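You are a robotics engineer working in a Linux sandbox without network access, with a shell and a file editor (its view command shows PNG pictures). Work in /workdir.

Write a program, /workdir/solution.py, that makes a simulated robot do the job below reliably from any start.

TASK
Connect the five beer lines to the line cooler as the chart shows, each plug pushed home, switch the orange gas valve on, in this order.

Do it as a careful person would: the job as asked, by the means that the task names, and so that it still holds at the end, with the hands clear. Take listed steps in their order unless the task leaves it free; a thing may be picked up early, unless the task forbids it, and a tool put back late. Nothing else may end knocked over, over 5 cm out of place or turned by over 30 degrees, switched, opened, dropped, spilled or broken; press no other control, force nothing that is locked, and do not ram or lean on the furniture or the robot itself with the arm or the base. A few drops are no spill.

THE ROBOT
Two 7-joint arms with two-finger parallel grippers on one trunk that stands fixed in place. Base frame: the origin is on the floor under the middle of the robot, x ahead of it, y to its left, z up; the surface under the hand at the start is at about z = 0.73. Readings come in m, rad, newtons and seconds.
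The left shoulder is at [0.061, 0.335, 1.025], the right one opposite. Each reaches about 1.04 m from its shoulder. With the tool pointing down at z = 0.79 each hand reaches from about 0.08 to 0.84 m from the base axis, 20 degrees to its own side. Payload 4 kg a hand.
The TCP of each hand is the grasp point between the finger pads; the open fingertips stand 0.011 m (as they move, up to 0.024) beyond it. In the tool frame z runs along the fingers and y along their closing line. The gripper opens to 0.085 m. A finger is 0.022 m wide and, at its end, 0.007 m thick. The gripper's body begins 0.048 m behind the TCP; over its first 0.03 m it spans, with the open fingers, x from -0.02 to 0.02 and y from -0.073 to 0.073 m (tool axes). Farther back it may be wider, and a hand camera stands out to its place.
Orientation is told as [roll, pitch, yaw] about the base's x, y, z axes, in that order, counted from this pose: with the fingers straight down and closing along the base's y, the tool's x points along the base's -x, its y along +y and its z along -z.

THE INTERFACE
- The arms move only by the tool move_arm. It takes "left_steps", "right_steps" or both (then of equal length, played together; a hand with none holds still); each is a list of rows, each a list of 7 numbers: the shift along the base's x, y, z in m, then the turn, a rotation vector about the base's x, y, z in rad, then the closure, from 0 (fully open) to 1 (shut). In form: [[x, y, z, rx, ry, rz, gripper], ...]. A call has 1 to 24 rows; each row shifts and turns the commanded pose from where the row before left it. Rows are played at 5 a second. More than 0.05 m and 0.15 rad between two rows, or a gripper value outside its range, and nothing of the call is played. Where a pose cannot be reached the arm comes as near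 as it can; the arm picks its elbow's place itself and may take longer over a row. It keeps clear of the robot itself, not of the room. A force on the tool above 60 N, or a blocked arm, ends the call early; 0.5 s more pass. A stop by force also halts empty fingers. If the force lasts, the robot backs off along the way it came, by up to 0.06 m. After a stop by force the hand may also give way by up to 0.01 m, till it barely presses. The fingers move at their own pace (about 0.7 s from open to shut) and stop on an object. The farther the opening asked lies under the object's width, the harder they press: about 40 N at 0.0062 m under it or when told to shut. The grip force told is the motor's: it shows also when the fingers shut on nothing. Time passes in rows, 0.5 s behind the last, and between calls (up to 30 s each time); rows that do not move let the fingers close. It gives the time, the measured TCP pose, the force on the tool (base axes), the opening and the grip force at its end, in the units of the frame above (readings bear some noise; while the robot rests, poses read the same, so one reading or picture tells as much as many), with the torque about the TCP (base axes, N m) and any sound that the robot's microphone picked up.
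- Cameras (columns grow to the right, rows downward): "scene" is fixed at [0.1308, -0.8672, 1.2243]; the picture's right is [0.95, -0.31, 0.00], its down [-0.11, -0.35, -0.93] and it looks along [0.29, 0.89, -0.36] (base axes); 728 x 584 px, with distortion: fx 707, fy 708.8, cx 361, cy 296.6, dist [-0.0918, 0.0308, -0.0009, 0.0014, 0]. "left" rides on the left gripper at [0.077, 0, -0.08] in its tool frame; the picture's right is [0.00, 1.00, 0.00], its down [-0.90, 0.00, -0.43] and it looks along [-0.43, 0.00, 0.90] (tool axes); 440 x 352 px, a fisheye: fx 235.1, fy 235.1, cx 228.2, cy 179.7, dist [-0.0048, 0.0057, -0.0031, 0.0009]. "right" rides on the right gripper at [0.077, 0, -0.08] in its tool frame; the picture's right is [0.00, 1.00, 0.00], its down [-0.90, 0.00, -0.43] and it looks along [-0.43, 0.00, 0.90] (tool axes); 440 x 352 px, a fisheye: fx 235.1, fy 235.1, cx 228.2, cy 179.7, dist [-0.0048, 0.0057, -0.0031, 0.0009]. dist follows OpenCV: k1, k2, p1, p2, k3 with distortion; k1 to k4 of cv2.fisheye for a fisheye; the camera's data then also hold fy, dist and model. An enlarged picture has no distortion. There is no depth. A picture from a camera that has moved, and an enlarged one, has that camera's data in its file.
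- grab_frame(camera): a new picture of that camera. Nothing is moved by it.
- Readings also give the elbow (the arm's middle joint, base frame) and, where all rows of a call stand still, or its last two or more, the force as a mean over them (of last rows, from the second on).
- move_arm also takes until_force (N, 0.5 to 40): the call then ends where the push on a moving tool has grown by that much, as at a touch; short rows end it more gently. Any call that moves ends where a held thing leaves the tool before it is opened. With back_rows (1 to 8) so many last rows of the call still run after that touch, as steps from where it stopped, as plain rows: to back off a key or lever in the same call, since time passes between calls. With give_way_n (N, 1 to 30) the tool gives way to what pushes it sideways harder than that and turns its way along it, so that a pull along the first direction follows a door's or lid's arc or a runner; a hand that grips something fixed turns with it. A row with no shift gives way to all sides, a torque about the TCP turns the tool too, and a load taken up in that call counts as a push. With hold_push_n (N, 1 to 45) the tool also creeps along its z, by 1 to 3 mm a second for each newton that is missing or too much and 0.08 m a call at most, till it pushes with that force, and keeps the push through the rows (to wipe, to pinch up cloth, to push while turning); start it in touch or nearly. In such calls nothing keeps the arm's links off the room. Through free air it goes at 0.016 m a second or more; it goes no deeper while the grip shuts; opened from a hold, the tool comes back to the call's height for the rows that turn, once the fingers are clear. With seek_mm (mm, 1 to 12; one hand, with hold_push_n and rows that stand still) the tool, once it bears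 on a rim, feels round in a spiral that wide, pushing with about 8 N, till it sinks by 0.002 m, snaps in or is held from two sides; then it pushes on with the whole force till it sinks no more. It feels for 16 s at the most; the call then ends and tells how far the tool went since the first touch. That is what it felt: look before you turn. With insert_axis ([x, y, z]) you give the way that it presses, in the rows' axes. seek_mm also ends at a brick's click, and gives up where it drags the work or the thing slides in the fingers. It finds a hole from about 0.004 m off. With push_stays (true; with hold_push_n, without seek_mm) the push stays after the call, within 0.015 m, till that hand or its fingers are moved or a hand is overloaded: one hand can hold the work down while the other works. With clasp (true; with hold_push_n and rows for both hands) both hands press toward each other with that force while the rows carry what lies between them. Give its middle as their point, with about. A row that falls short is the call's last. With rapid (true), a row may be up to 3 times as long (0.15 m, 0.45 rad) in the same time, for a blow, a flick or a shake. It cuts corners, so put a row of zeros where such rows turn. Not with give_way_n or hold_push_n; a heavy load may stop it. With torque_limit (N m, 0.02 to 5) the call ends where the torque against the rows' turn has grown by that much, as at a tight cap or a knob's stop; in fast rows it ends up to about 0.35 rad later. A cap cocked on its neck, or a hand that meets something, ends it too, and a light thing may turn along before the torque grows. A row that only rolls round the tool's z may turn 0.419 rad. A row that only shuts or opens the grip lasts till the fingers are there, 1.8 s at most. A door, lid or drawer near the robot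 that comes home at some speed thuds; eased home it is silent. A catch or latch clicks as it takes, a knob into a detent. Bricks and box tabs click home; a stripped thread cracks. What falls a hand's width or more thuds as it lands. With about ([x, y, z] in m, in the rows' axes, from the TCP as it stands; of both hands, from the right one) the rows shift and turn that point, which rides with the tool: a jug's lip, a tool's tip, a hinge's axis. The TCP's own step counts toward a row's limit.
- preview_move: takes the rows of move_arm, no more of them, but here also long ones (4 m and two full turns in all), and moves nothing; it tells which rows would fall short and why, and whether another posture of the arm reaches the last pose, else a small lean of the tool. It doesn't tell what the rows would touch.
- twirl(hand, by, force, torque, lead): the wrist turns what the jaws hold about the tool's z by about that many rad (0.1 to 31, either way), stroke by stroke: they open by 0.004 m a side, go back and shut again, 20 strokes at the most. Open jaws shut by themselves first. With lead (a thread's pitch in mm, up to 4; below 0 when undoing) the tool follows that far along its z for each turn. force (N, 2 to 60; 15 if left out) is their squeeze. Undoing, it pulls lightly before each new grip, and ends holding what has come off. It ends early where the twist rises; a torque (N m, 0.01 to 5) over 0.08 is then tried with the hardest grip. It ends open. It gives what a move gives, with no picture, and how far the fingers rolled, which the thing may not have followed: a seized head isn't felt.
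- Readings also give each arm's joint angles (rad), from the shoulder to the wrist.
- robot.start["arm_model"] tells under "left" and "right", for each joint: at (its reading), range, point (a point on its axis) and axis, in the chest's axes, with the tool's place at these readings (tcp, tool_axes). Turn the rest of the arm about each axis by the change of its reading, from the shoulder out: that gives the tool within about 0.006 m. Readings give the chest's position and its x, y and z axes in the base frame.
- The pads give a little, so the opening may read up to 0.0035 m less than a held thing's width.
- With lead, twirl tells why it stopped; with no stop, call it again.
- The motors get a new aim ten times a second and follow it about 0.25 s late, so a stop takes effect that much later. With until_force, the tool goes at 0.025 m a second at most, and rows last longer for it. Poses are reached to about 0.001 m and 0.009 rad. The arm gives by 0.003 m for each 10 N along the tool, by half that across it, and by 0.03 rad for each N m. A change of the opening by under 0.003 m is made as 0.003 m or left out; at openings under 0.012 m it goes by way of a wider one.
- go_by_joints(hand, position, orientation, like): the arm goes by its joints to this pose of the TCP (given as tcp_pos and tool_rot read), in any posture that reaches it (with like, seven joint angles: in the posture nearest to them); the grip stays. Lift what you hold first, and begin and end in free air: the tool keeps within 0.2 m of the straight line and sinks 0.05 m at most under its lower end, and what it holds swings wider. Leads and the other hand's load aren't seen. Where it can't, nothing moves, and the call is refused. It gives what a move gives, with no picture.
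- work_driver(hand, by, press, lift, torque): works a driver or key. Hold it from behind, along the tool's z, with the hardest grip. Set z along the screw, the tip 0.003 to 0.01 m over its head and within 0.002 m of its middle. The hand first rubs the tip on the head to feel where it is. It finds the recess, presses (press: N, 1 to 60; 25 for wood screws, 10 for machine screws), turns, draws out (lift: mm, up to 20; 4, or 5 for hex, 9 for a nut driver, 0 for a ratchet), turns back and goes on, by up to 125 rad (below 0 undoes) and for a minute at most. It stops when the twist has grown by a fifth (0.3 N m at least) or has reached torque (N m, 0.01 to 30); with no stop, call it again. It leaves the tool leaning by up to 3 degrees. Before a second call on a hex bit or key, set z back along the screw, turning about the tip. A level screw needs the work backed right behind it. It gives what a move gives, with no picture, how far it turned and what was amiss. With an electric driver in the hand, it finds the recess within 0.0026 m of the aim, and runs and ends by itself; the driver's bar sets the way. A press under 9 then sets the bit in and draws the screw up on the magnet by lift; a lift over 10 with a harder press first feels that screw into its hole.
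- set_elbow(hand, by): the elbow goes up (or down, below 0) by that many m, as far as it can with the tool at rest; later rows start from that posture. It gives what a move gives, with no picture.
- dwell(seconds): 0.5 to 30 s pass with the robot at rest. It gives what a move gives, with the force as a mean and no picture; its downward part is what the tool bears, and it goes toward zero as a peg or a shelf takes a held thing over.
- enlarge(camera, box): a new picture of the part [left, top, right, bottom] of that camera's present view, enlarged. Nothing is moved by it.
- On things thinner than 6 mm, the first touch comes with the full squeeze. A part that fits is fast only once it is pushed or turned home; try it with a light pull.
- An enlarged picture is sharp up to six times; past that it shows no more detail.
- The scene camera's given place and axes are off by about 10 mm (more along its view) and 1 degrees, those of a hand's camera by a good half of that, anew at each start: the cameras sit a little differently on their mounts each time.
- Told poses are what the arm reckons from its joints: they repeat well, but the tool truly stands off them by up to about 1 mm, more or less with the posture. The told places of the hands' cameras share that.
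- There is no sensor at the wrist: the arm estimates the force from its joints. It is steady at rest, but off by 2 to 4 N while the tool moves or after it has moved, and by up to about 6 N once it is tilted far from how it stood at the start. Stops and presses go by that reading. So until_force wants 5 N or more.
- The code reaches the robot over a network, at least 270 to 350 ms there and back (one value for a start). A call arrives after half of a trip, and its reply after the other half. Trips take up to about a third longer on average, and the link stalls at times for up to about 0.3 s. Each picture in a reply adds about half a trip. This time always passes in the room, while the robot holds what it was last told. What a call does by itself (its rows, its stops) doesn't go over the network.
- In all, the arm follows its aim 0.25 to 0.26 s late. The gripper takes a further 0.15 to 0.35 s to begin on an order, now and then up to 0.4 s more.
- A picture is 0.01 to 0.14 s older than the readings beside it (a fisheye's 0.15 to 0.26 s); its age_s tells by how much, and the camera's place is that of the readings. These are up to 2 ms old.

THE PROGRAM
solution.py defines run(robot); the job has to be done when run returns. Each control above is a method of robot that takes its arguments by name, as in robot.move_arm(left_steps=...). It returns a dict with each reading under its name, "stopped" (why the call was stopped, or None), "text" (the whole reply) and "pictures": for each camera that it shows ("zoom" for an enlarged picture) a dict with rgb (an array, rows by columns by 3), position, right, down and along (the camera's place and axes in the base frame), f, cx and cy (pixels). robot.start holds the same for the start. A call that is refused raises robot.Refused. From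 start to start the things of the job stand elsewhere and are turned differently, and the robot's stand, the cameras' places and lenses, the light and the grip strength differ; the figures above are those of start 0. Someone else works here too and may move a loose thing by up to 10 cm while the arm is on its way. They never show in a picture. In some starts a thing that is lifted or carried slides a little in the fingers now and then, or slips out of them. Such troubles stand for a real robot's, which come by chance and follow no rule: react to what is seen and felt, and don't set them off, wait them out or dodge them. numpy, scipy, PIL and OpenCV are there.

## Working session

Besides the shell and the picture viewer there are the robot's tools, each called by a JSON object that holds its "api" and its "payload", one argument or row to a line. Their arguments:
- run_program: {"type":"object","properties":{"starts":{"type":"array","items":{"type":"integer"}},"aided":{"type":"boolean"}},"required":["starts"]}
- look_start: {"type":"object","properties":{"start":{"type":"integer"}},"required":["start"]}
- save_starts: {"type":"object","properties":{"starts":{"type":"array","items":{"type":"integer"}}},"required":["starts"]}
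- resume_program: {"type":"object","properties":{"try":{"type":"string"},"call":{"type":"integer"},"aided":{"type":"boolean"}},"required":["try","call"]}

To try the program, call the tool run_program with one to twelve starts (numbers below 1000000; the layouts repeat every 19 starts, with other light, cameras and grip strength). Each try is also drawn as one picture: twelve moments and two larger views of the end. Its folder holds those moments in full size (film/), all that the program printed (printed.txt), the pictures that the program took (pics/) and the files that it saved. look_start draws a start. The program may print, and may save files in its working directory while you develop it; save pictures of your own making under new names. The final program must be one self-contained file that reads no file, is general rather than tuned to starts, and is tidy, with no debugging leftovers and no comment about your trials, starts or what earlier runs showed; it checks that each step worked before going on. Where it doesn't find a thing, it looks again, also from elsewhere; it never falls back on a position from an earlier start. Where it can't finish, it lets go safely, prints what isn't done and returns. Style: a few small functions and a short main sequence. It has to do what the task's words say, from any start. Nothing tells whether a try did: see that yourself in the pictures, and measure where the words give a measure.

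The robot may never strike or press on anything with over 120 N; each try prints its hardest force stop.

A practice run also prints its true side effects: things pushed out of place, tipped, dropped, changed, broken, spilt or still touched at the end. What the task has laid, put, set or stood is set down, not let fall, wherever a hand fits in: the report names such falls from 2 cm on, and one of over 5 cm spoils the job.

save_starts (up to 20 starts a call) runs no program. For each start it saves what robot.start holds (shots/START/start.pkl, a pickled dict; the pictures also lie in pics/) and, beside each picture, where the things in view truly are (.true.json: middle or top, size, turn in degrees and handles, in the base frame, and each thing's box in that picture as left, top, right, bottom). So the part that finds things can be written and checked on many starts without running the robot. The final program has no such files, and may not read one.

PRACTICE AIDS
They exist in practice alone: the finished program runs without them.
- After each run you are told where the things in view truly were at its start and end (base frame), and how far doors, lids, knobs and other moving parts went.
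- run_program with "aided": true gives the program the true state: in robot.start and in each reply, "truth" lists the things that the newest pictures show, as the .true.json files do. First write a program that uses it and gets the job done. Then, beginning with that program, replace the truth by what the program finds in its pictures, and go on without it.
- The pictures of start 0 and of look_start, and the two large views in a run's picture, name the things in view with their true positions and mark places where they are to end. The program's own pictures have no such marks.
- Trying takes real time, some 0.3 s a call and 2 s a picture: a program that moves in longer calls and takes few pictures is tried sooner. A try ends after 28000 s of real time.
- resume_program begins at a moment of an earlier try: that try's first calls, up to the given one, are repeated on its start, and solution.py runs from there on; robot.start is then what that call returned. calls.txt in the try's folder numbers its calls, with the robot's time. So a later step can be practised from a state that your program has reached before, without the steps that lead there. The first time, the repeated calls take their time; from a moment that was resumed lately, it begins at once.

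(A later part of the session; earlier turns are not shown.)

View /workdir/v/sc0.png

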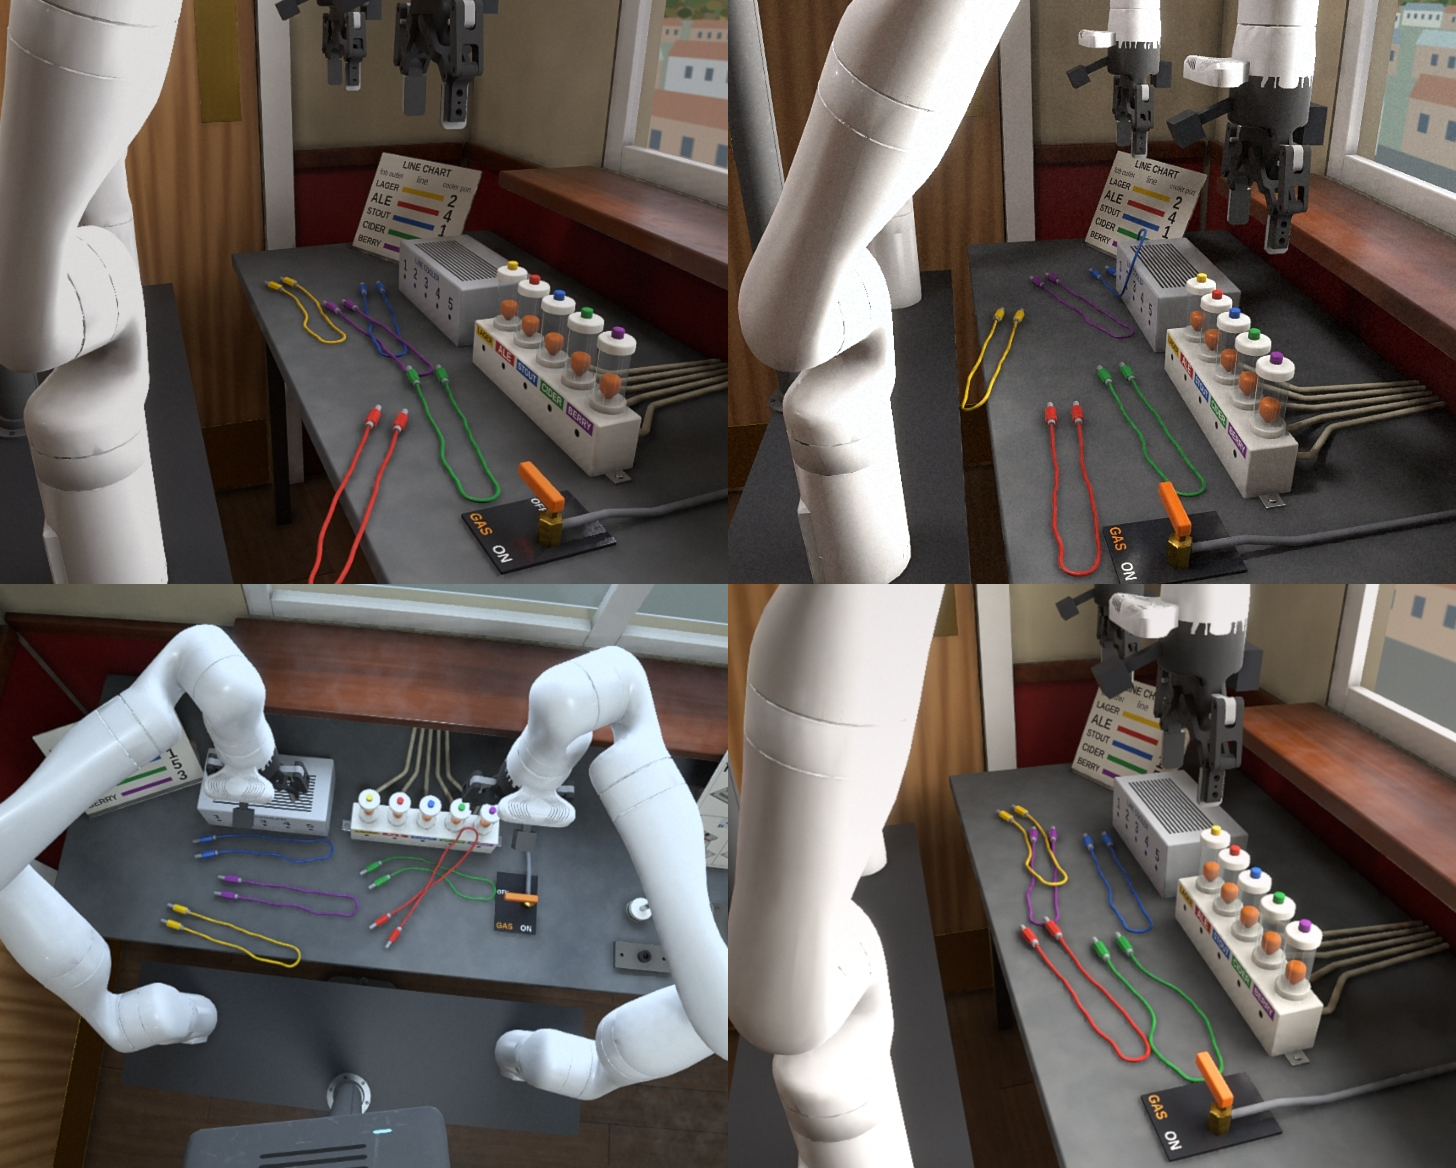

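View /workdir/v/sc4.png

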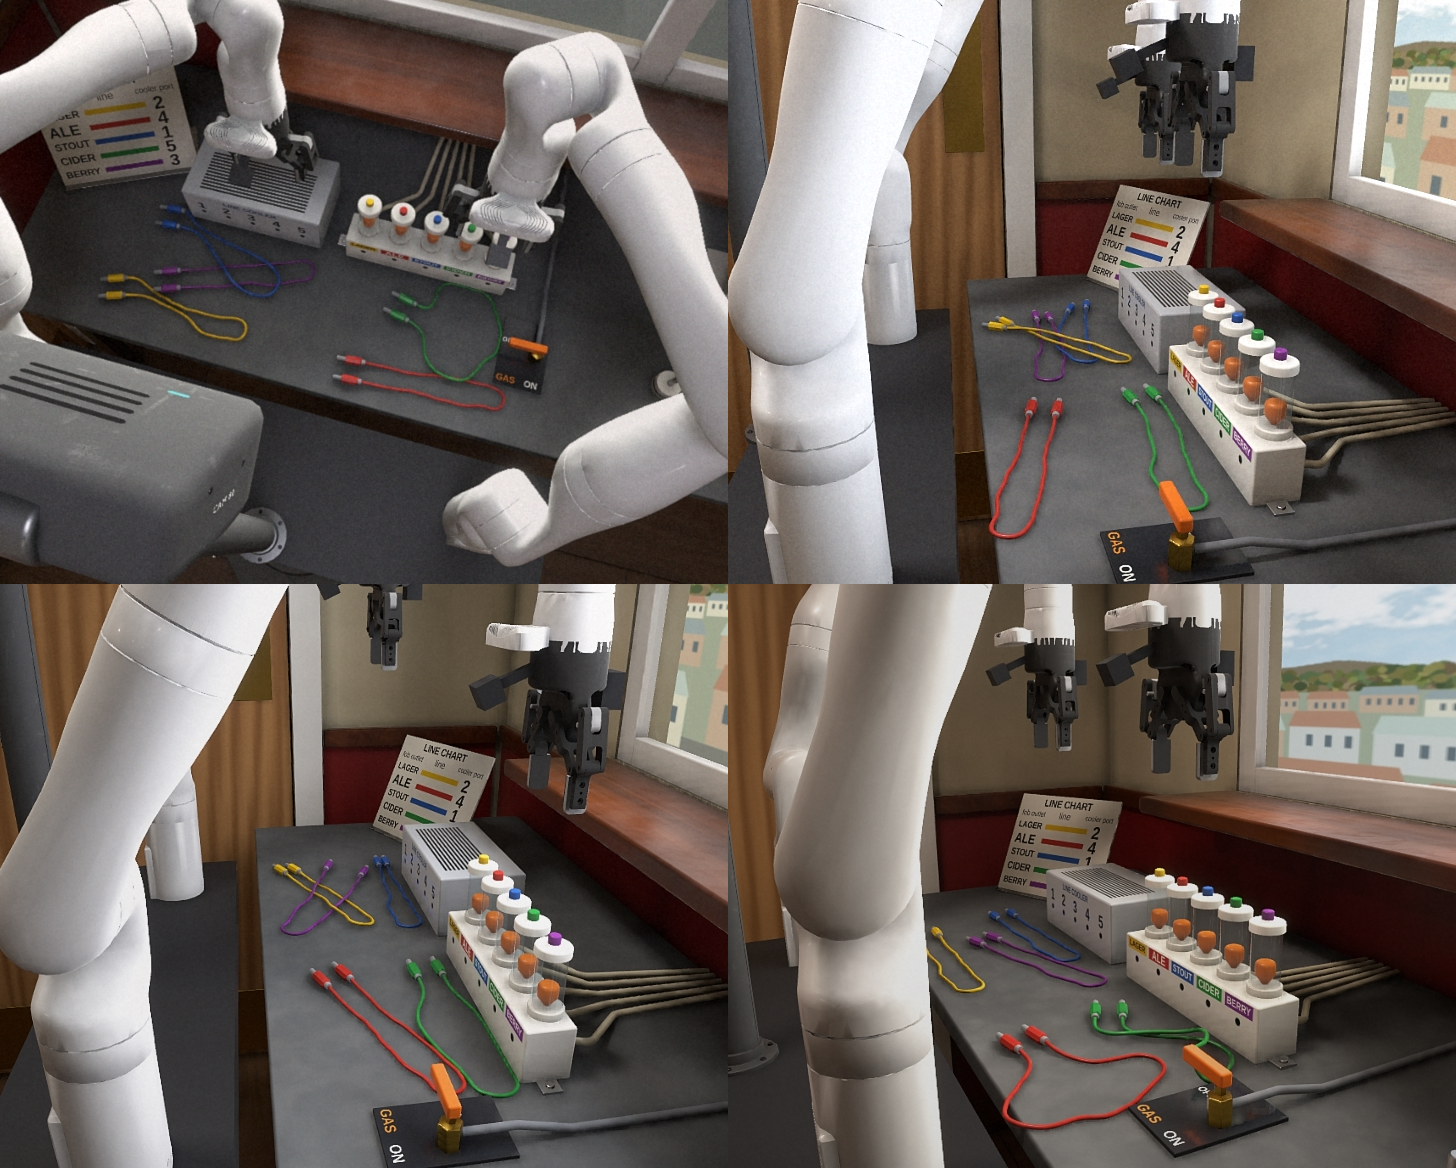

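View /workdir/v/sc8.png

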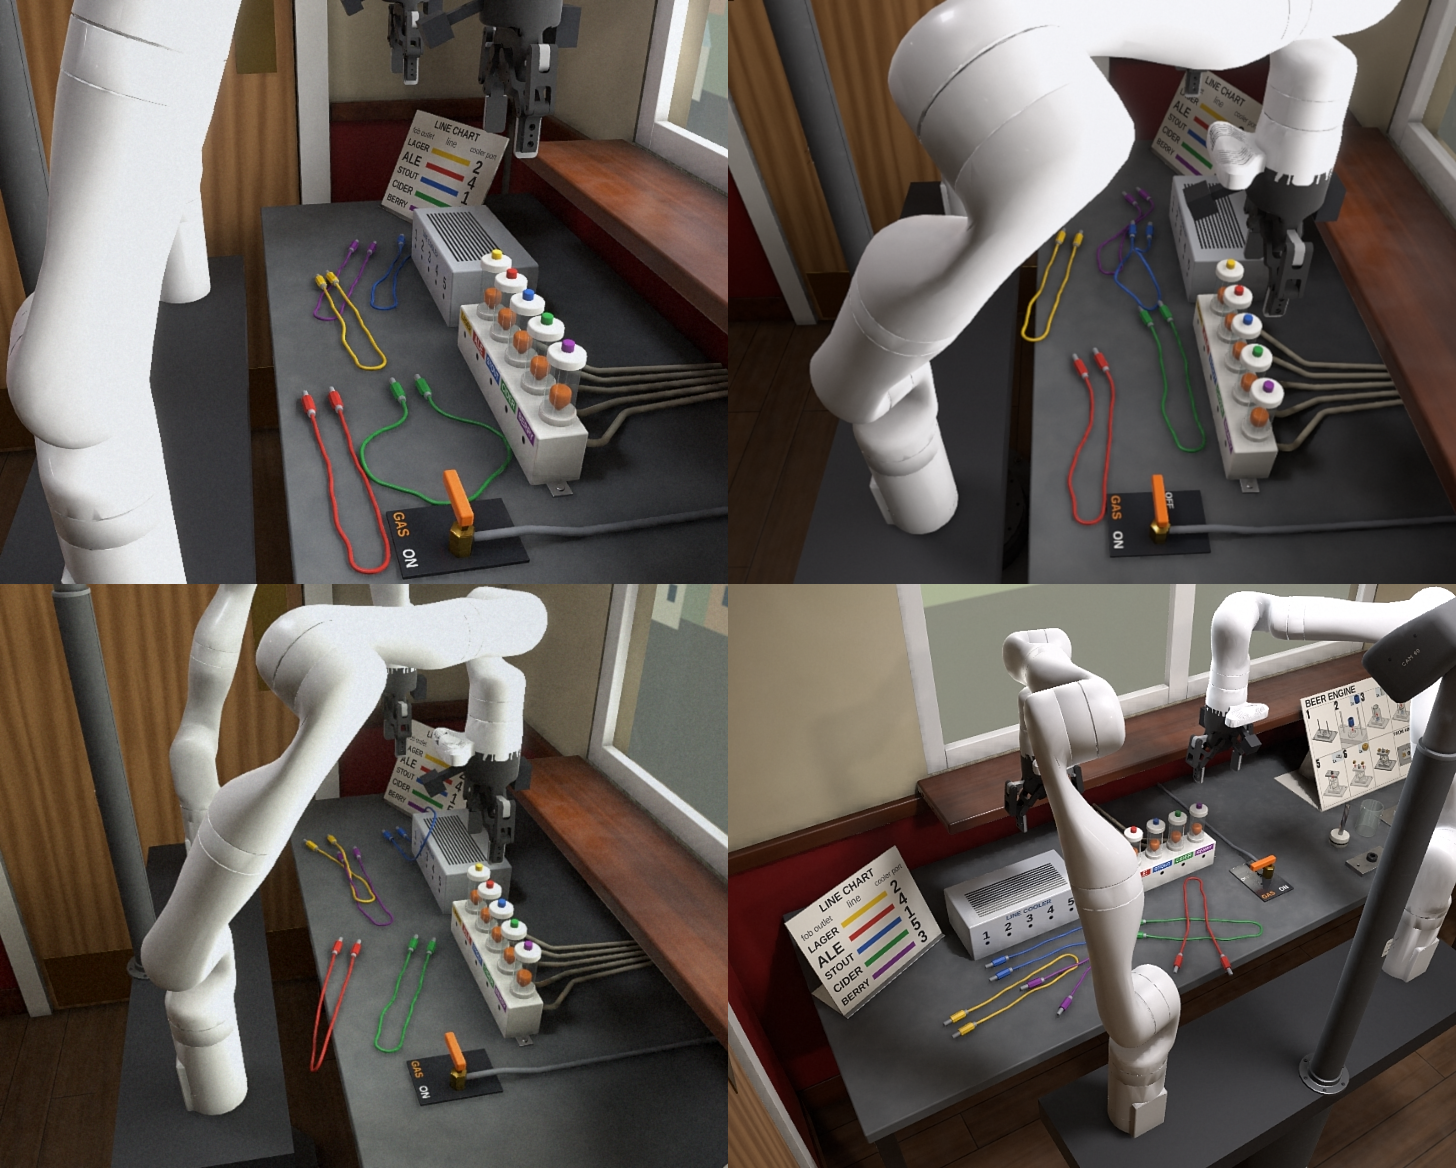

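View /workdir/v/sc12.png

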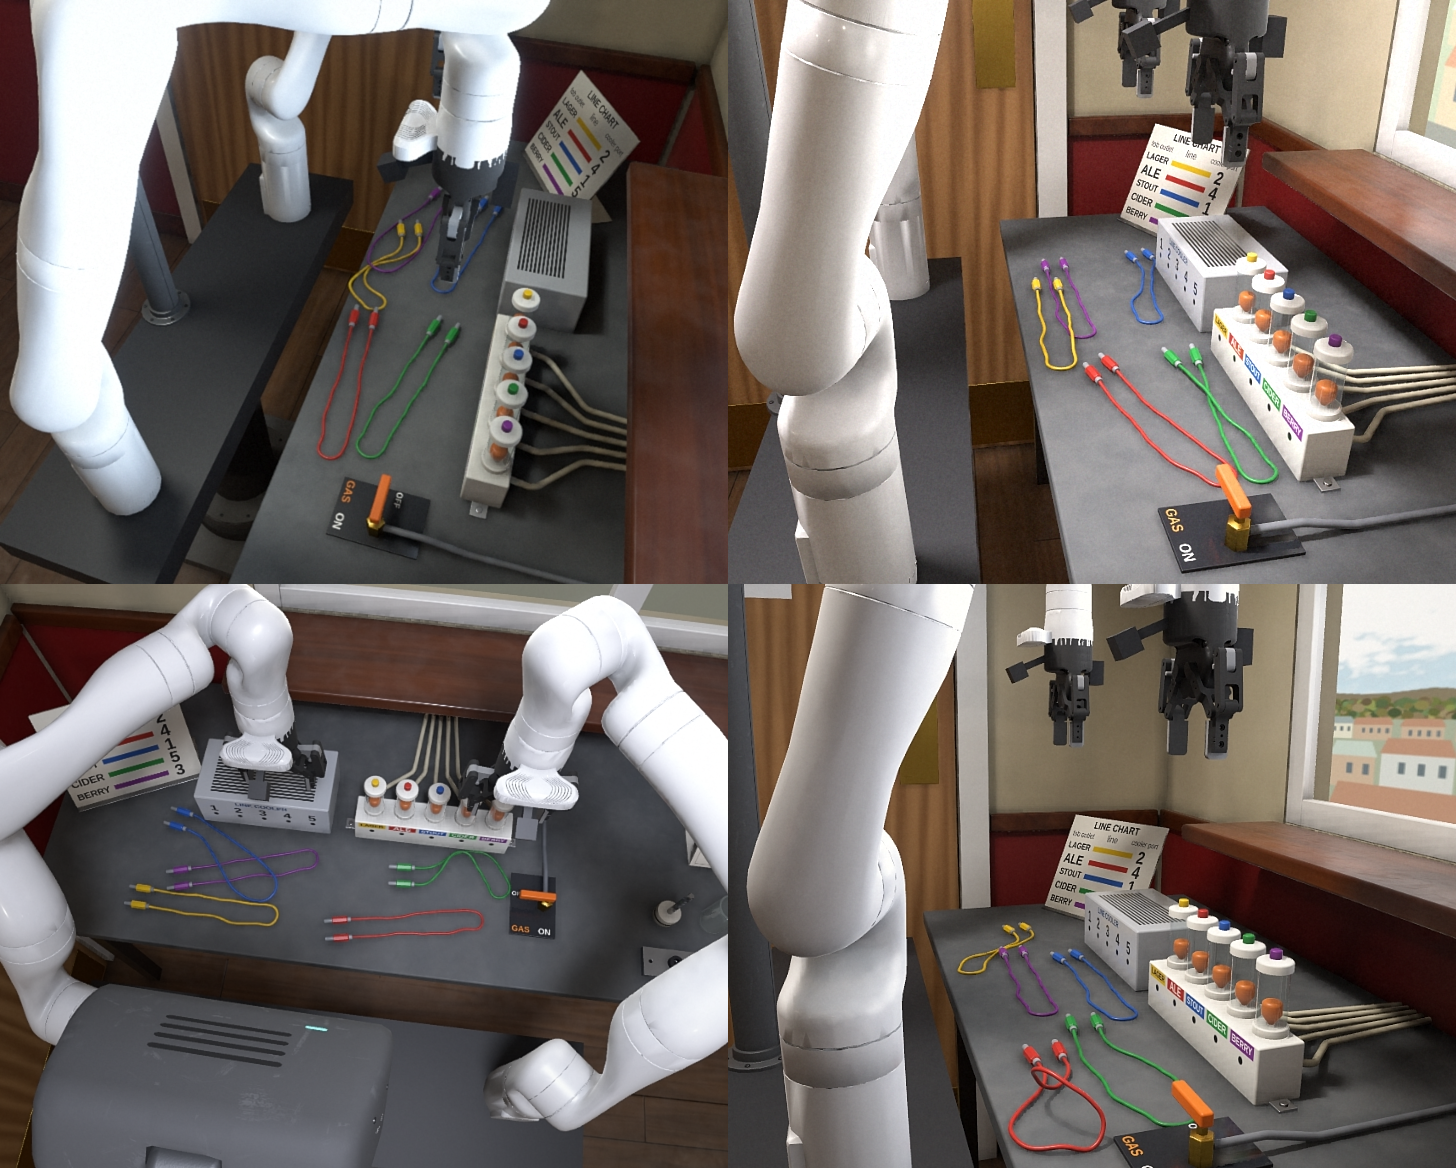

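View /workdir/v/sc16.png

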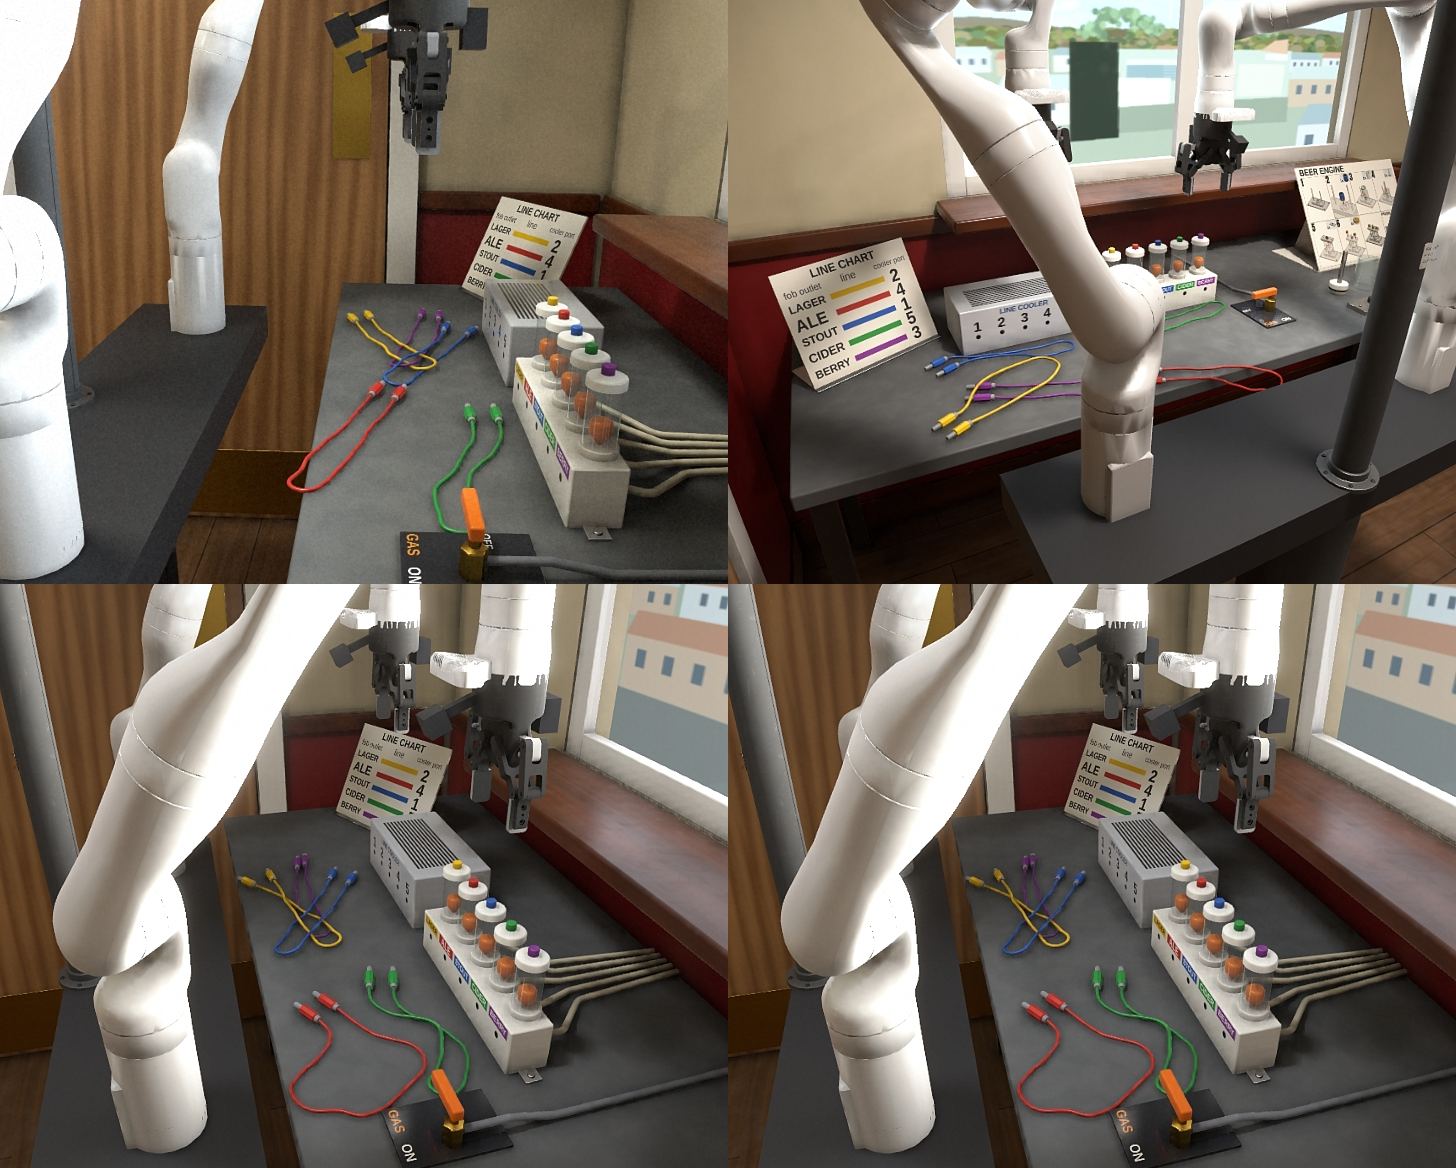

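```bash
cd /workdir; python3 -c "
import pickle,json,numpy as np
for i in range(19):
    s=pickle.load(open(f'shots/{i}/start.pkl','rb'))
    th={}
    for c in ['scene','left','right']:
        for t in json.load(open(f'shots/{i}/pics/000_{c}.true.json'))['things']:
            th[(t['name'],tuple(t['centre']))]=t
    print(i,'L',s['left_tcp_pos'],'R',s['right_tcp_pos'],'chest',s['chest position'], 'cam',s['pictures']['scene']['position'], s['pictures']['left']['f'],s['pictures']['left']['rgb'].shape)
    print('   ',' '.join(f\"{k[0][:3]}{k[1][:2]}\".replace(' ','') for k,t in th.items() if 'plug' in k[0]), [ (t['pivot'],t['handles']) for k,t in th.items() if 'valve' in k[0]], set(k[0] for k in th if 'plug' not in k[0] and 'line' not in k[0]), max(k[1][2] for k in th if 'plug' in k[0]))
"
python3 -c "
import pickle,cv2,numpy as np
ims=[]
for i in [0,1,2]:
    s=pickle.load(open(f'shots/{i}/start.pkl','rb'))
    ims.append(np.hstack([cv2.resize(s['pictures'][c]['rgb'][::-1,::-1,::-1],None,fx=1.6,fy=1.6,interpolation=cv2.INTER_CUBIC) for c in ['left','right']]))
cv2.imwrite(f'v/h.png',np.vstack(ims))
"
```

```text
0 L [0.4251, 0.1737, 1.1334] R [0.3884, -0.2464, 1.1387] chest [0.0, 0.0001, 1.0247] cam [ 0.1308 -0.8672  1.2243] 235.1 (352, 440, 3)
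    yel(0.349,0.398) yel(0.382,0.412) red(0.38,-0.111) red(0.41,-0.131) blu(0.509,0.333) blu(0.543,0.33) gre(0.469,-0.024) gre(0.511,-0.031) pur(0.427,0.265) pur(0.46,0.262) [([0.472, -0.385, 0.776], [[0.472, -0.347, 0.784]])] {'orange gas valve'} 0.739
1 L [0.4438, 0.1192, 1.0536] R [0.4719, -0.2697, 1.0462] chest [0.0002, 0.0002, 1.0249] cam [ 0.1741 -0.8891  1.253 ] 235.1 (352, 440, 3)
    yel(0.243,0.235) yel(0.277,0.224) red(0.285,-0.097) red(0.321,-0.1) blu(0.451,0.395) blu(0.488,0.403) gre(0.379,-0.007) gre(0.415,-0.004) pur(0.329,0.376) pur(0.363,0.389) [([0.372, -0.385, 0.776], [[0.372, -0.347, 0.784]])] {'orange gas valve'} 0.737
2 L [0.4235, 0.179, 1.1011] R [0.4187, -0.1898, 1.1388] chest [0.0001, 0.0001, 1.0249] cam [ 0.0901 -0.0091  1.9168] 235.1 (352, 440, 3)
    yel(0.246,0.414) yel(0.281,0.406) red(0.27,-0.058) red(0.3,-0.027) blu(0.406,0.365) blu(0.44,0.376) gre(0.385,-0.017) gre(0.414,0.004) pur(0.322,0.308) pur(0.358,0.306) [([0.372, -0.335, 0.776], [[0.372, -0.297, 0.784]])] {'orange gas valve'} 0.737
3 L [0.5021, 0.3, 1.0466] R [0.4146, -0.1993, 1.083] chest [-0.0001, -0.0, 1.0248] cam [ 0.1358 -0.7875  1.347 ] 235.1 (352, 440, 3)
    yel(0.334,0.452) yel(0.367,0.467) red(0.298,0.057) red(0.336,0.065) blu(0.461,0.312) blu(0.497,0.309) gre(0.39,-0.002) gre(0.426,0.001) pur(0.372,0.364) pur(0.407,0.355) [([0.422, -0.335, 0.776], [[0.422, -0.297, 0.784]])] {'orange gas valve'} 0.738
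4 L [0.4462, 0.1098, 1.0471] R [0.3988, -0.2285, 1.096] chest [0.0001, -0.0, 1.0248] cam [-0.0377 -0.1417  1.8664] 235.1 (352, 440, 3)
    yel(0.274,0.411) yel(0.307,0.422) red(0.24,-0.065) red(0.276,-0.062) blu(0.444,0.364) blu(0.48,0.367) gre(0.383,-0.119) gre(0.419,-0.127) pur(0.316,0.314) pur(0.349,0.326) [([0.372, -0.385, 0.776], [[0.372, -0.347, 0.784]])] {'orange gas valve'} 0.737
5 L [0.499, 0.216, 1.0566] R [0.4417, -0.1268, 1.0866] chest [-0.0001, 0.0001, 1.0248] cam [ 0.1704 -0.8637  1.1676] 235.1 (352, 440, 3)
    yel(0.243,0.356) yel(0.264,0.374) red(0.271,0.019) red(0.306,0.01) blu(0.396,0.435) blu(0.431,0.448) gre(0.412,0.027) gre(0.448,0.033) pur(0.324,0.401) pur(0.347,0.388) [([0.372, -0.335, 0.776], [[0.372, -0.297, 0.784]])] {'orange gas valve'} 0.739
6 L [0.4054, 0.217, 1.1428] R [0.5121, -0.1835, 1.0476] chest [0.0, -0.0001, 1.0247] cam [ 0.2    -0.8462  1.2441] 235.1 (352, 440, 3)
    yel(0.246,0.415) yel(0.272,0.416) red(0.28,-0.002) red(0.313,0.012) blu(0.44,0.427) blu(0.456,0.426) gre(0.414,0.002) gre(0.45,0.004) pur(0.341,0.422) pur(0.405,0.38) [([0.372, -0.335, 0.776], [[0.372, -0.297, 0.784]])] {'orange gas valve'} 0.738
7 L [0.4205, 0.1864, 1.0726] R [0.4248, -0.1758, 1.0597] chest [0.0001, 0.0, 1.0248] cam [-8.0000e-04 -8.3410e-01  1.1256e+00] 235.1 (352, 440, 3)
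    yel(0.232,0.383) yel(0.268,0.383) red(0.244,-0.087) red(0.279,-0.079) blu(0.392,0.433) blu(0.427,0.436) gre(0.377,-0.048) gre(0.409,-0.064) pur(0.315,0.3) pur(0.349,0.312) [([0.372, -0.335, 0.776], [[0.372, -0.297, 0.784]])] {'orange gas valve'} 0.737
8 L [0.4327, 0.3281, 1.0937] R [0.4461, -0.1113, 1.1105] chest [0.0001, 0.0002, 1.0249] cam [ 0.1902 -0.7798  1.289 ] 235.1 (352, 440, 3)
    yel(0.296,0.337) yel(0.315,0.34) red(0.242,-0.016) red(0.278,-0.012) blu(0.472,0.494) blu(0.507,0.486) gre(0.363,-0.004) gre(0.398,-0.001) pur(0.376,0.481) pur(0.409,0.467) [([0.372, -0.285, 0.776], [[0.372, -0.247, 0.784]])] {'orange gas valve'} 0.742
9 L [0.4439, 0.1179, 1.1316] R [0.4735, -0.267, 1.075] chest [0.0002, -0.0001, 1.025] cam [ 0.262  -0.7609  1.5244] 235.1 (352, 440, 3)
    yel(0.249,0.253) yel(0.284,0.244) red(0.277,-0.091) red(0.311,-0.079) blu(0.395,0.269) blu(0.43,0.265) gre(0.395,0.018) gre(0.431,0.029) pur(0.398,0.382) pur(0.43,0.398) [([0.372, -0.385, 0.776], [[0.372, -0.347, 0.784]])] {'orange gas valve'} 0.738
10 L [0.4403, 0.1315, 1.0858] R [0.4866, -0.2426, 1.0745] chest [0.0002, 0.0, 1.0247] cam [ 0.1502 -1.1123  1.589 ] 235.1 (352, 440, 3)
    yel(0.296,0.39) yel(0.349,0.408) red(0.297,-0.009) red(0.331,-0.024) blu(0.486,0.4) blu(0.522,0.408) gre(0.441,-0.031) gre(0.473,-0.048) pur(0.358,0.32) pur(0.397,0.333) [([0.422, -0.385, 0.776], [[0.422, -0.347, 0.784]])] {'orange gas valve'} 0.739
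11 L [0.4745, 0.2647, 1.0752] R [0.4472, -0.1077, 1.0689] chest [0.0001, 0.0001, 1.0248] cam [-0.4911  0.7266  1.8348] 235.1 (352, 440, 3)
    yel(0.369,0.514) yel(0.404,0.517) red(0.246,-0.019) red(0.301,0.065) blu(0.461,0.394) blu(0.497,0.386) gre(0.418,0.097) gre(0.449,0.077) pur(0.323,0.321) pur(0.406,0.35) [([0.422, -0.285, 0.776], [[0.422, -0.247, 0.784]])] {'orange gas valve'} 0.739
12 L [0.3752, 0.2663, 1.1226] R [0.4552, -0.0656, 1.0827] chest [0.0, -0.0001, 1.0247] cam [ 0.496  -0.6084  1.5765] 235.1 (352, 440, 3)
    yel(0.304,0.337) yel(0.339,0.348) red(0.28,0.083) red(0.317,0.086) blu(0.455,0.47) blu(0.49,0.462) gre(0.425,0.1) gre(0.459,0.092) pur(0.349,0.476) pur(0.383,0.465) [([0.422, -0.285, 0.776], [[0.422, -0.247, 0.784]])] {'orange gas valve'} 0.738
13 L [0.4279, 0.1687, 1.1056] R [0.4261, -0.1711, 1.1016] chest [0.0001, 0.0001, 1.0249] cam [ 0.1837 -0.8332  1.2553] 235.1 (352, 440, 3)
    yel(0.293,0.319) yel(0.331,0.312) red(0.337,0.009) red(0.365,0.033) blu(0.49,0.42) blu(0.525,0.427) gre(0.459,0.032) gre(0.495,0.029) pur(0.319,0.402) pur(0.355,0.405) [([0.422, -0.335, 0.776], [[0.422, -0.297, 0.784]])] {'orange gas valve'} 0.739
14 L [0.447, 0.1083, 1.0678] R [0.3998, -0.2265, 1.1309] chest [-0.0001, -0.0, 1.025] cam [-0.0318 -0.0714  1.8615] 235.1 (352, 440, 3)
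    yel(0.323,0.416) yel(0.359,0.416) red(0.307,0.008) red(0.342,0.015) blu(0.504,0.382) blu(0.539,0.375) gre(0.434,-0.101) gre(0.469,-0.098) pur(0.372,0.339) pur(0.407,0.35) [([0.422, -0.385, 0.776], [[0.422, -0.347, 0.784]])] {'orange gas valve'} 0.737
15 L [0.4004, 0.2269, 1.1157] R [0.4212, -0.1852, 1.1167] chest [0.0001, -0.0001, 1.0249] cam [ 0.1022 -0.8599  1.1309] 235.1 (352, 440, 3)
    yel(0.352,0.48) yel(0.387,0.488) red(0.269,-0.073) red(0.305,-0.069) blu(0.401,0.284) blu(0.436,0.291) gre(0.343,0.006) gre(0.379,0.002) pur(0.314,0.337) pur(0.35,0.336) [([0.372, -0.335, 0.776], [[0.372, -0.297, 0.784]])] {'orange gas valve'} 0.738
16 L [0.426, 0.1735, 1.0966] R [0.4233, -0.1798, 1.112] chest [0.0001, -0.0001, 1.0247] cam [ 0.3708 -0.8758  1.1482] 235.1 (352, 440, 3)
    yel(0.335,0.409) yel(0.366,0.428) red(0.383,0.077) red(0.416,0.065) blu(0.51,0.366) blu(0.554,0.343) gre(0.509,0.001) gre(0.545,0.001) pur(0.469,0.448) pur(0.502,0.435) [([0.472, -0.335, 0.776], [[0.472, -0.297, 0.784]])] {'orange gas valve'} 0.737
17 L [0.4598, 0.2895, 1.0836] R [0.4518, -0.0865, 1.042] chest [-0.0001, 0.0, 1.0248] cam [-0.453   0.6203  1.3111] 235.1 (352, 440, 3)
    yel(0.293,0.491) yel(0.325,0.508) red(0.284,0.131) red(0.318,0.117) blu(0.483,0.467) blu(0.516,0.482) gre(0.42,0.053) gre(0.451,0.07) pur(0.368,0.435) pur(0.402,0.424) [([0.422, -0.285, 0.776], [[0.422, -0.247, 0.784]])] {'orange gas valve'} 0.737
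18 L [0.4535, 0.0733, 1.0812] R [0.4634, -0.2843, 1.0722] chest [0.0, -0.0003, 1.0248] cam [ 0.1362 -0.9026  1.3366] 235.1 (352, 440, 3)
    yel(0.22,0.243) yel(0.268,0.259) red(0.257,-0.171) red(0.288,-0.153) blu(0.388,0.232) blu(0.42,0.205) gre(0.365,-0.116) gre(0.4,-0.126) pur(0.33,0.3) pur(0.346,0.307) [([0.372, -0.435, 0.776], [[0.372, -0.397, 0.784]])] {'orange gas valve'} 0.738
```

View /workdir/v/h.png

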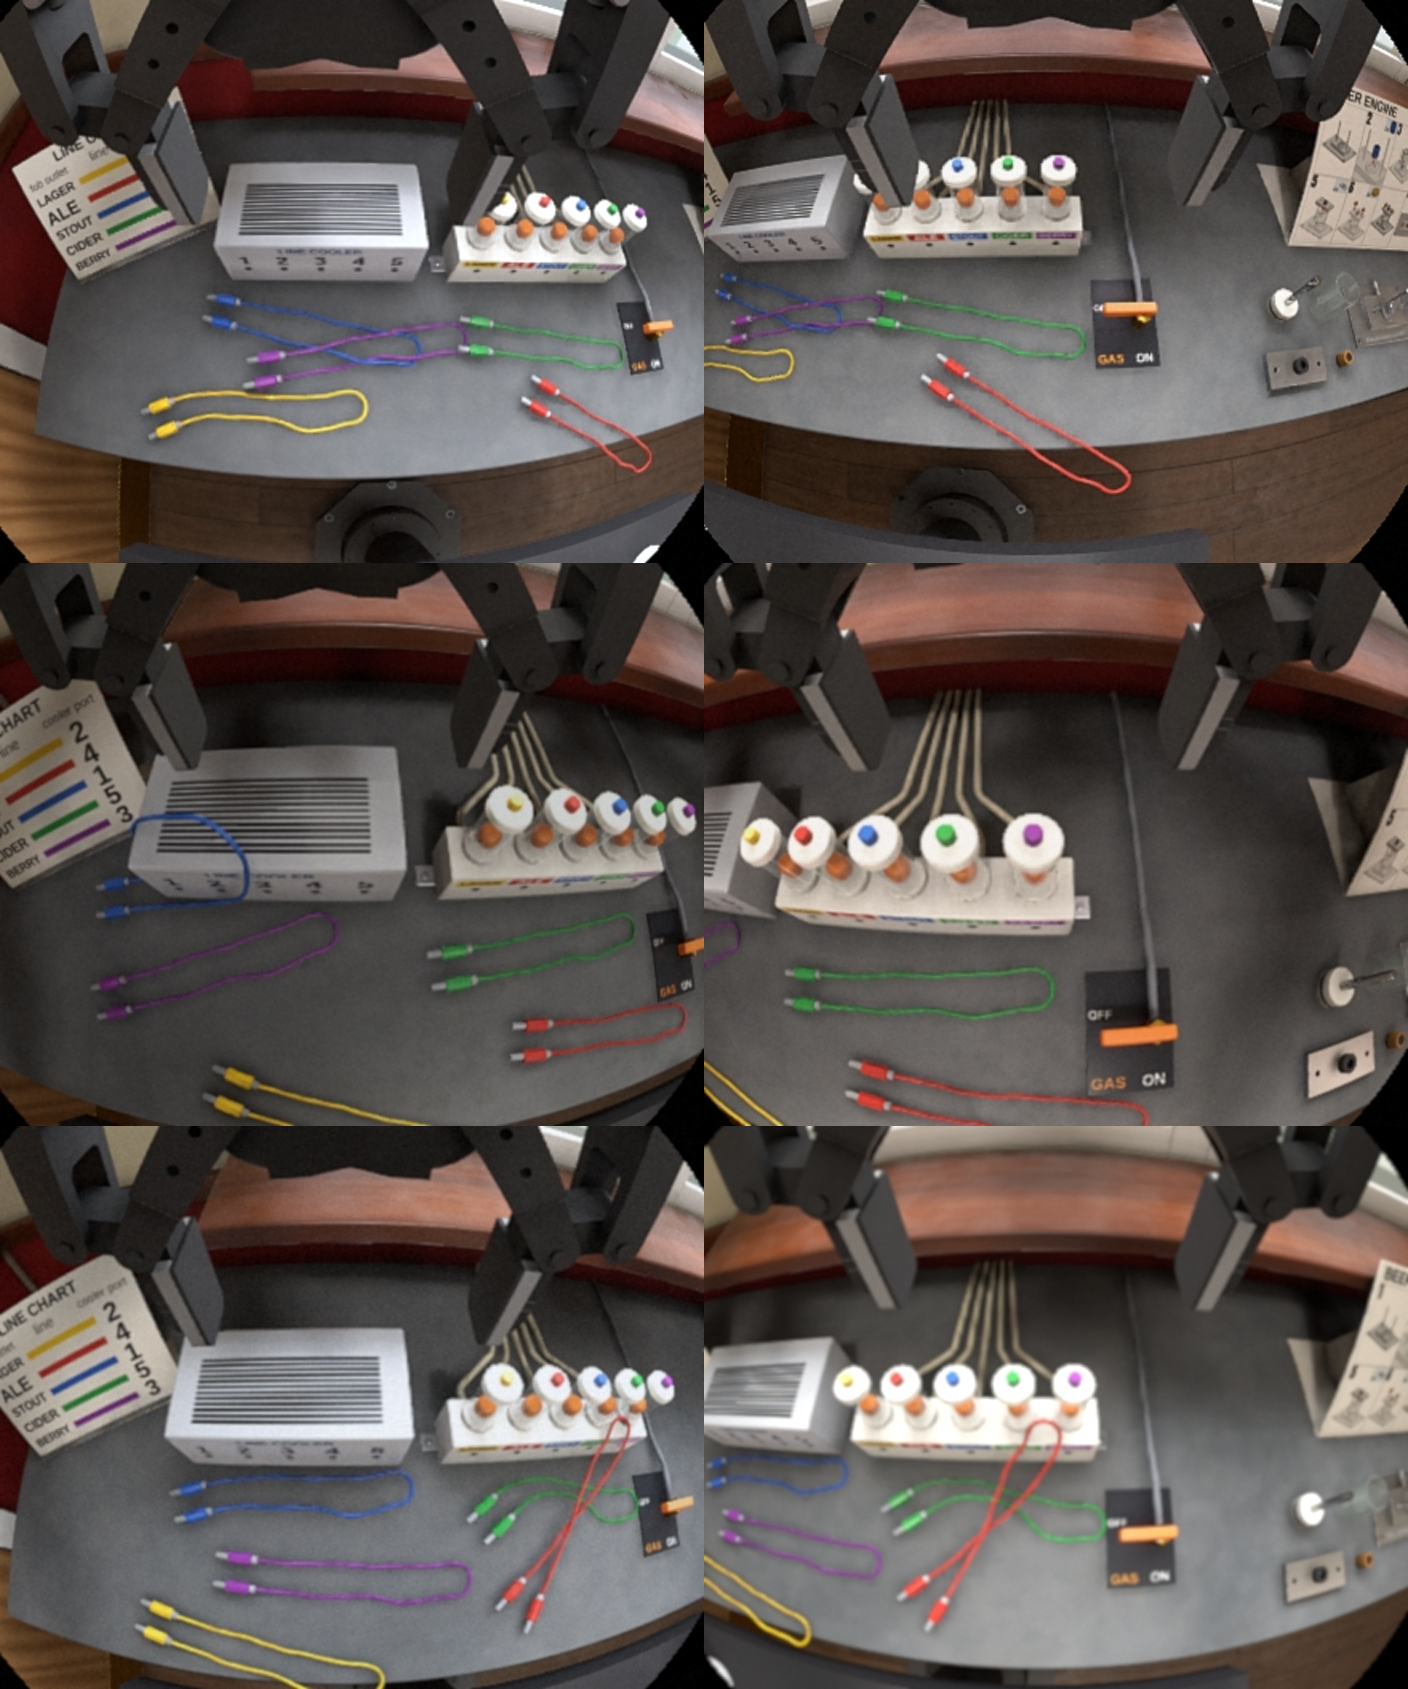

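```bash
cd /workdir; cat > lib0.py <<'EOF'
import numpy as np, pickle, cv2
from scipy.spatial.transform import Rotation as Rot
R0=np.diag([-1.,1,-1])
def rot(yaw,pitch=0,roll=0): return Rot.from_euler('xyz',[roll,pitch,yaw]).as_matrix()@R0
class B:
    def __init__(s,robot):
        s.r=robot; s.last=robot.start; s.g={'left':0,'right':0}; s.n=0
    def pose(s,h):
        r=s.last[h+'_tool_rot']; return np.array(s.last[h+'_tcp_pos']), rot(r[2],r[1],r[0])
    def go(s,h,p,R=None,g=None,step=0.04,astep=0.12,**kw):
        p0,Rr=s.pose(h); R=Rr if R is None else R
        if g is not None: s.g[h]=g
        d=np.array(p)-p0; w=Rot.from_matrix(R@Rr.T).as_rotvec()
        n=int(max(1,np.ceil(np.linalg.norm(d)/step),np.ceil(np.linalg.norm(w)/astep)))
        rows=[[*map(float,d/n),*map(float,w/n),s.g[h]]]*n
        for i in range(0,n,24):
            s.last=s.r.move_arm(**{h+'_steps':rows[i:i+24]},**kw)
            if s.last['stopped']: break
        s.say(h)
        return s.last
    def say(s,h):
        l=s.last
        print(l['time'],h,l[h+'_tcp_pos'],l[h+'_tool_rot'],'F',l[h+'_wrist_force'],'gap',l[h+'_finger_gap'],l[h+'_grasp_force'],l['stopped'],list(l.get('pictures',{})))
    def keep(s,name,rep):
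        pickle.dump(rep,open(name+'.pkl','wb'))
    def snap(s,name,h,box=None):
        rep=s.r.grab_frame(camera=h) if box is None else s.r.enlarge(camera=h,box=box)
        rep=dict(rep); rep['pose']=s.pose(h) if h!='scene' else None
        s.keep(name,rep); return rep
EOF
cat > solution.py <<'EOF'
from lib0 import *
def run(robot):
    b=B(robot)
    k=0
    for h,y in (('left',0.17),('right',-0.16)):
        for p,yaw,pit in (((0.45,y,0.90),0,-0.45),((0.50,y,0.82),0,-0.45),((0.48,y+0.08,0.83),-0.5,-0.45),((0.48,y-0.08,0.83),0.5,-0.45)):
            r=b.go(h,p,rot(yaw,pit))
            if k==0: print(r['text'])
            r=b.snap(f'a{k}',h)
            if k==0: print(r['text'],r.keys())
            r=b.snap(f'z{k}',h,[110,80,330,256])
            if k==0: print(r['text'],{a:(v if a!='rgb' else v.shape) for a,v in r['pictures']['zoom'].items()})
            k+=1
        b.go(h,(0.35,np.sign(y)*0.4,1.05),rot(0))
    b.go('left',(0.35,0.40,0.80),rot(2.0,-0.3))
    b.snap('a8','left'); b.snap('z8','left',[150,110,290,222])
    b.snap('s0','scene',[380,220,520,360])
EOF
```

```text
(no output)
```

{"api": "run_program", "payload": {
  "starts": [0],
  "aided": true
}}

```text
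start 0: the program crashed; ended at 0 s after 0 calls; force stops 0; side effects: none; picture: runs/002_start0/film.png
truly, at the start (base frame, m): yellow line middle [0.392, 0.254, 0.733]; yellow plug middle [0.349, 0.398, 0.737], turned -154.0 degrees; yellow plug middle [0.382, 0.412, 0.737], turned 28.0 degrees; red line middle [0.312, -0.253, 0.728]; red plug middle [0.38, -0.111, 0.737], turned -34.0 degrees; red plug middle [0.41, -0.131, 0.737], turned -33.0 degrees; blue line middle [0.494, 0.179, 0.734]; blue plug middle [0.509, 0.333, 0.737], turned 166.0 degrees; blue plug middle [0.543, 0.33, 0.737], turned 163.0 degrees; green line middle [0.463, -0.182, 0.733]; green plug middle [0.469, -0.024, 0.739], turned 115.0 degrees; green plug middle [0.511, -0.031, 0.737], turned -4.0 degrees; purple line middle [0.474, 0.11, 0.735]; purple plug middle [0.427, 0.265, 0.737], turned -166.0 degrees; purple plug middle [0.46, 0.262, 0.738], turned -59.0 degrees; orange gas valve middle [0.472, -0.361, 0.784], turned to 0.0 degrees (shut 0.0, open 90.0)
truly, at the end (base frame, m): yellow line middle [0.392, 0.254, 0.733]; yellow plug middle [0.349, 0.398, 0.737], turned -154.0 degrees; yellow plug middle [0.382, 0.412, 0.737], turned 28.0 degrees; red line middle [0.312, -0.253, 0.728]; red plug middle [0.38, -0.111, 0.737], turned -34.0 degrees; red plug middle [0.41, -0.131, 0.737], turned -33.0 degrees; blue line middle [0.494, 0.179, 0.734]; blue plug middle [0.509, 0.333, 0.737], turned 166.0 degrees; blue plug middle [0.543, 0.33, 0.737], turned 163.0 degrees; green line middle [0.463, -0.182, 0.733]; green plug middle [0.469, -0.024, 0.739], turned 115.0 degrees; green plug middle [0.511, -0.031, 0.737], turned -4.0 degrees; purple line middle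 [0.474, 0.11, 0.735]; purple plug middle [0.427, 0.265, 0.737], turned -166.0 degrees; purple plug middle [0.46, 0.262, 0.738], turned -59.0 degrees; orange gas valve middle [0.472, -0.361, 0.784], turned to 0.0 degrees (shut 0.0, open 90.0)
truly, parts that move: orange gas valve turns from 0 (shut) to 90 (open) degrees: 0 at the start, 0 to 0 on the way, 0 at the end
Traceback (most recent call last):
  File "solution.py", line 1, in <module>
    from lib0 import *
ModuleNotFoundError: No module named 'lib0'
```

```bash
cd /workdir; tail -n +2 solution.py > e1.py; cat lib0.py e1.py > solution.py
```

```text
(no output)
```

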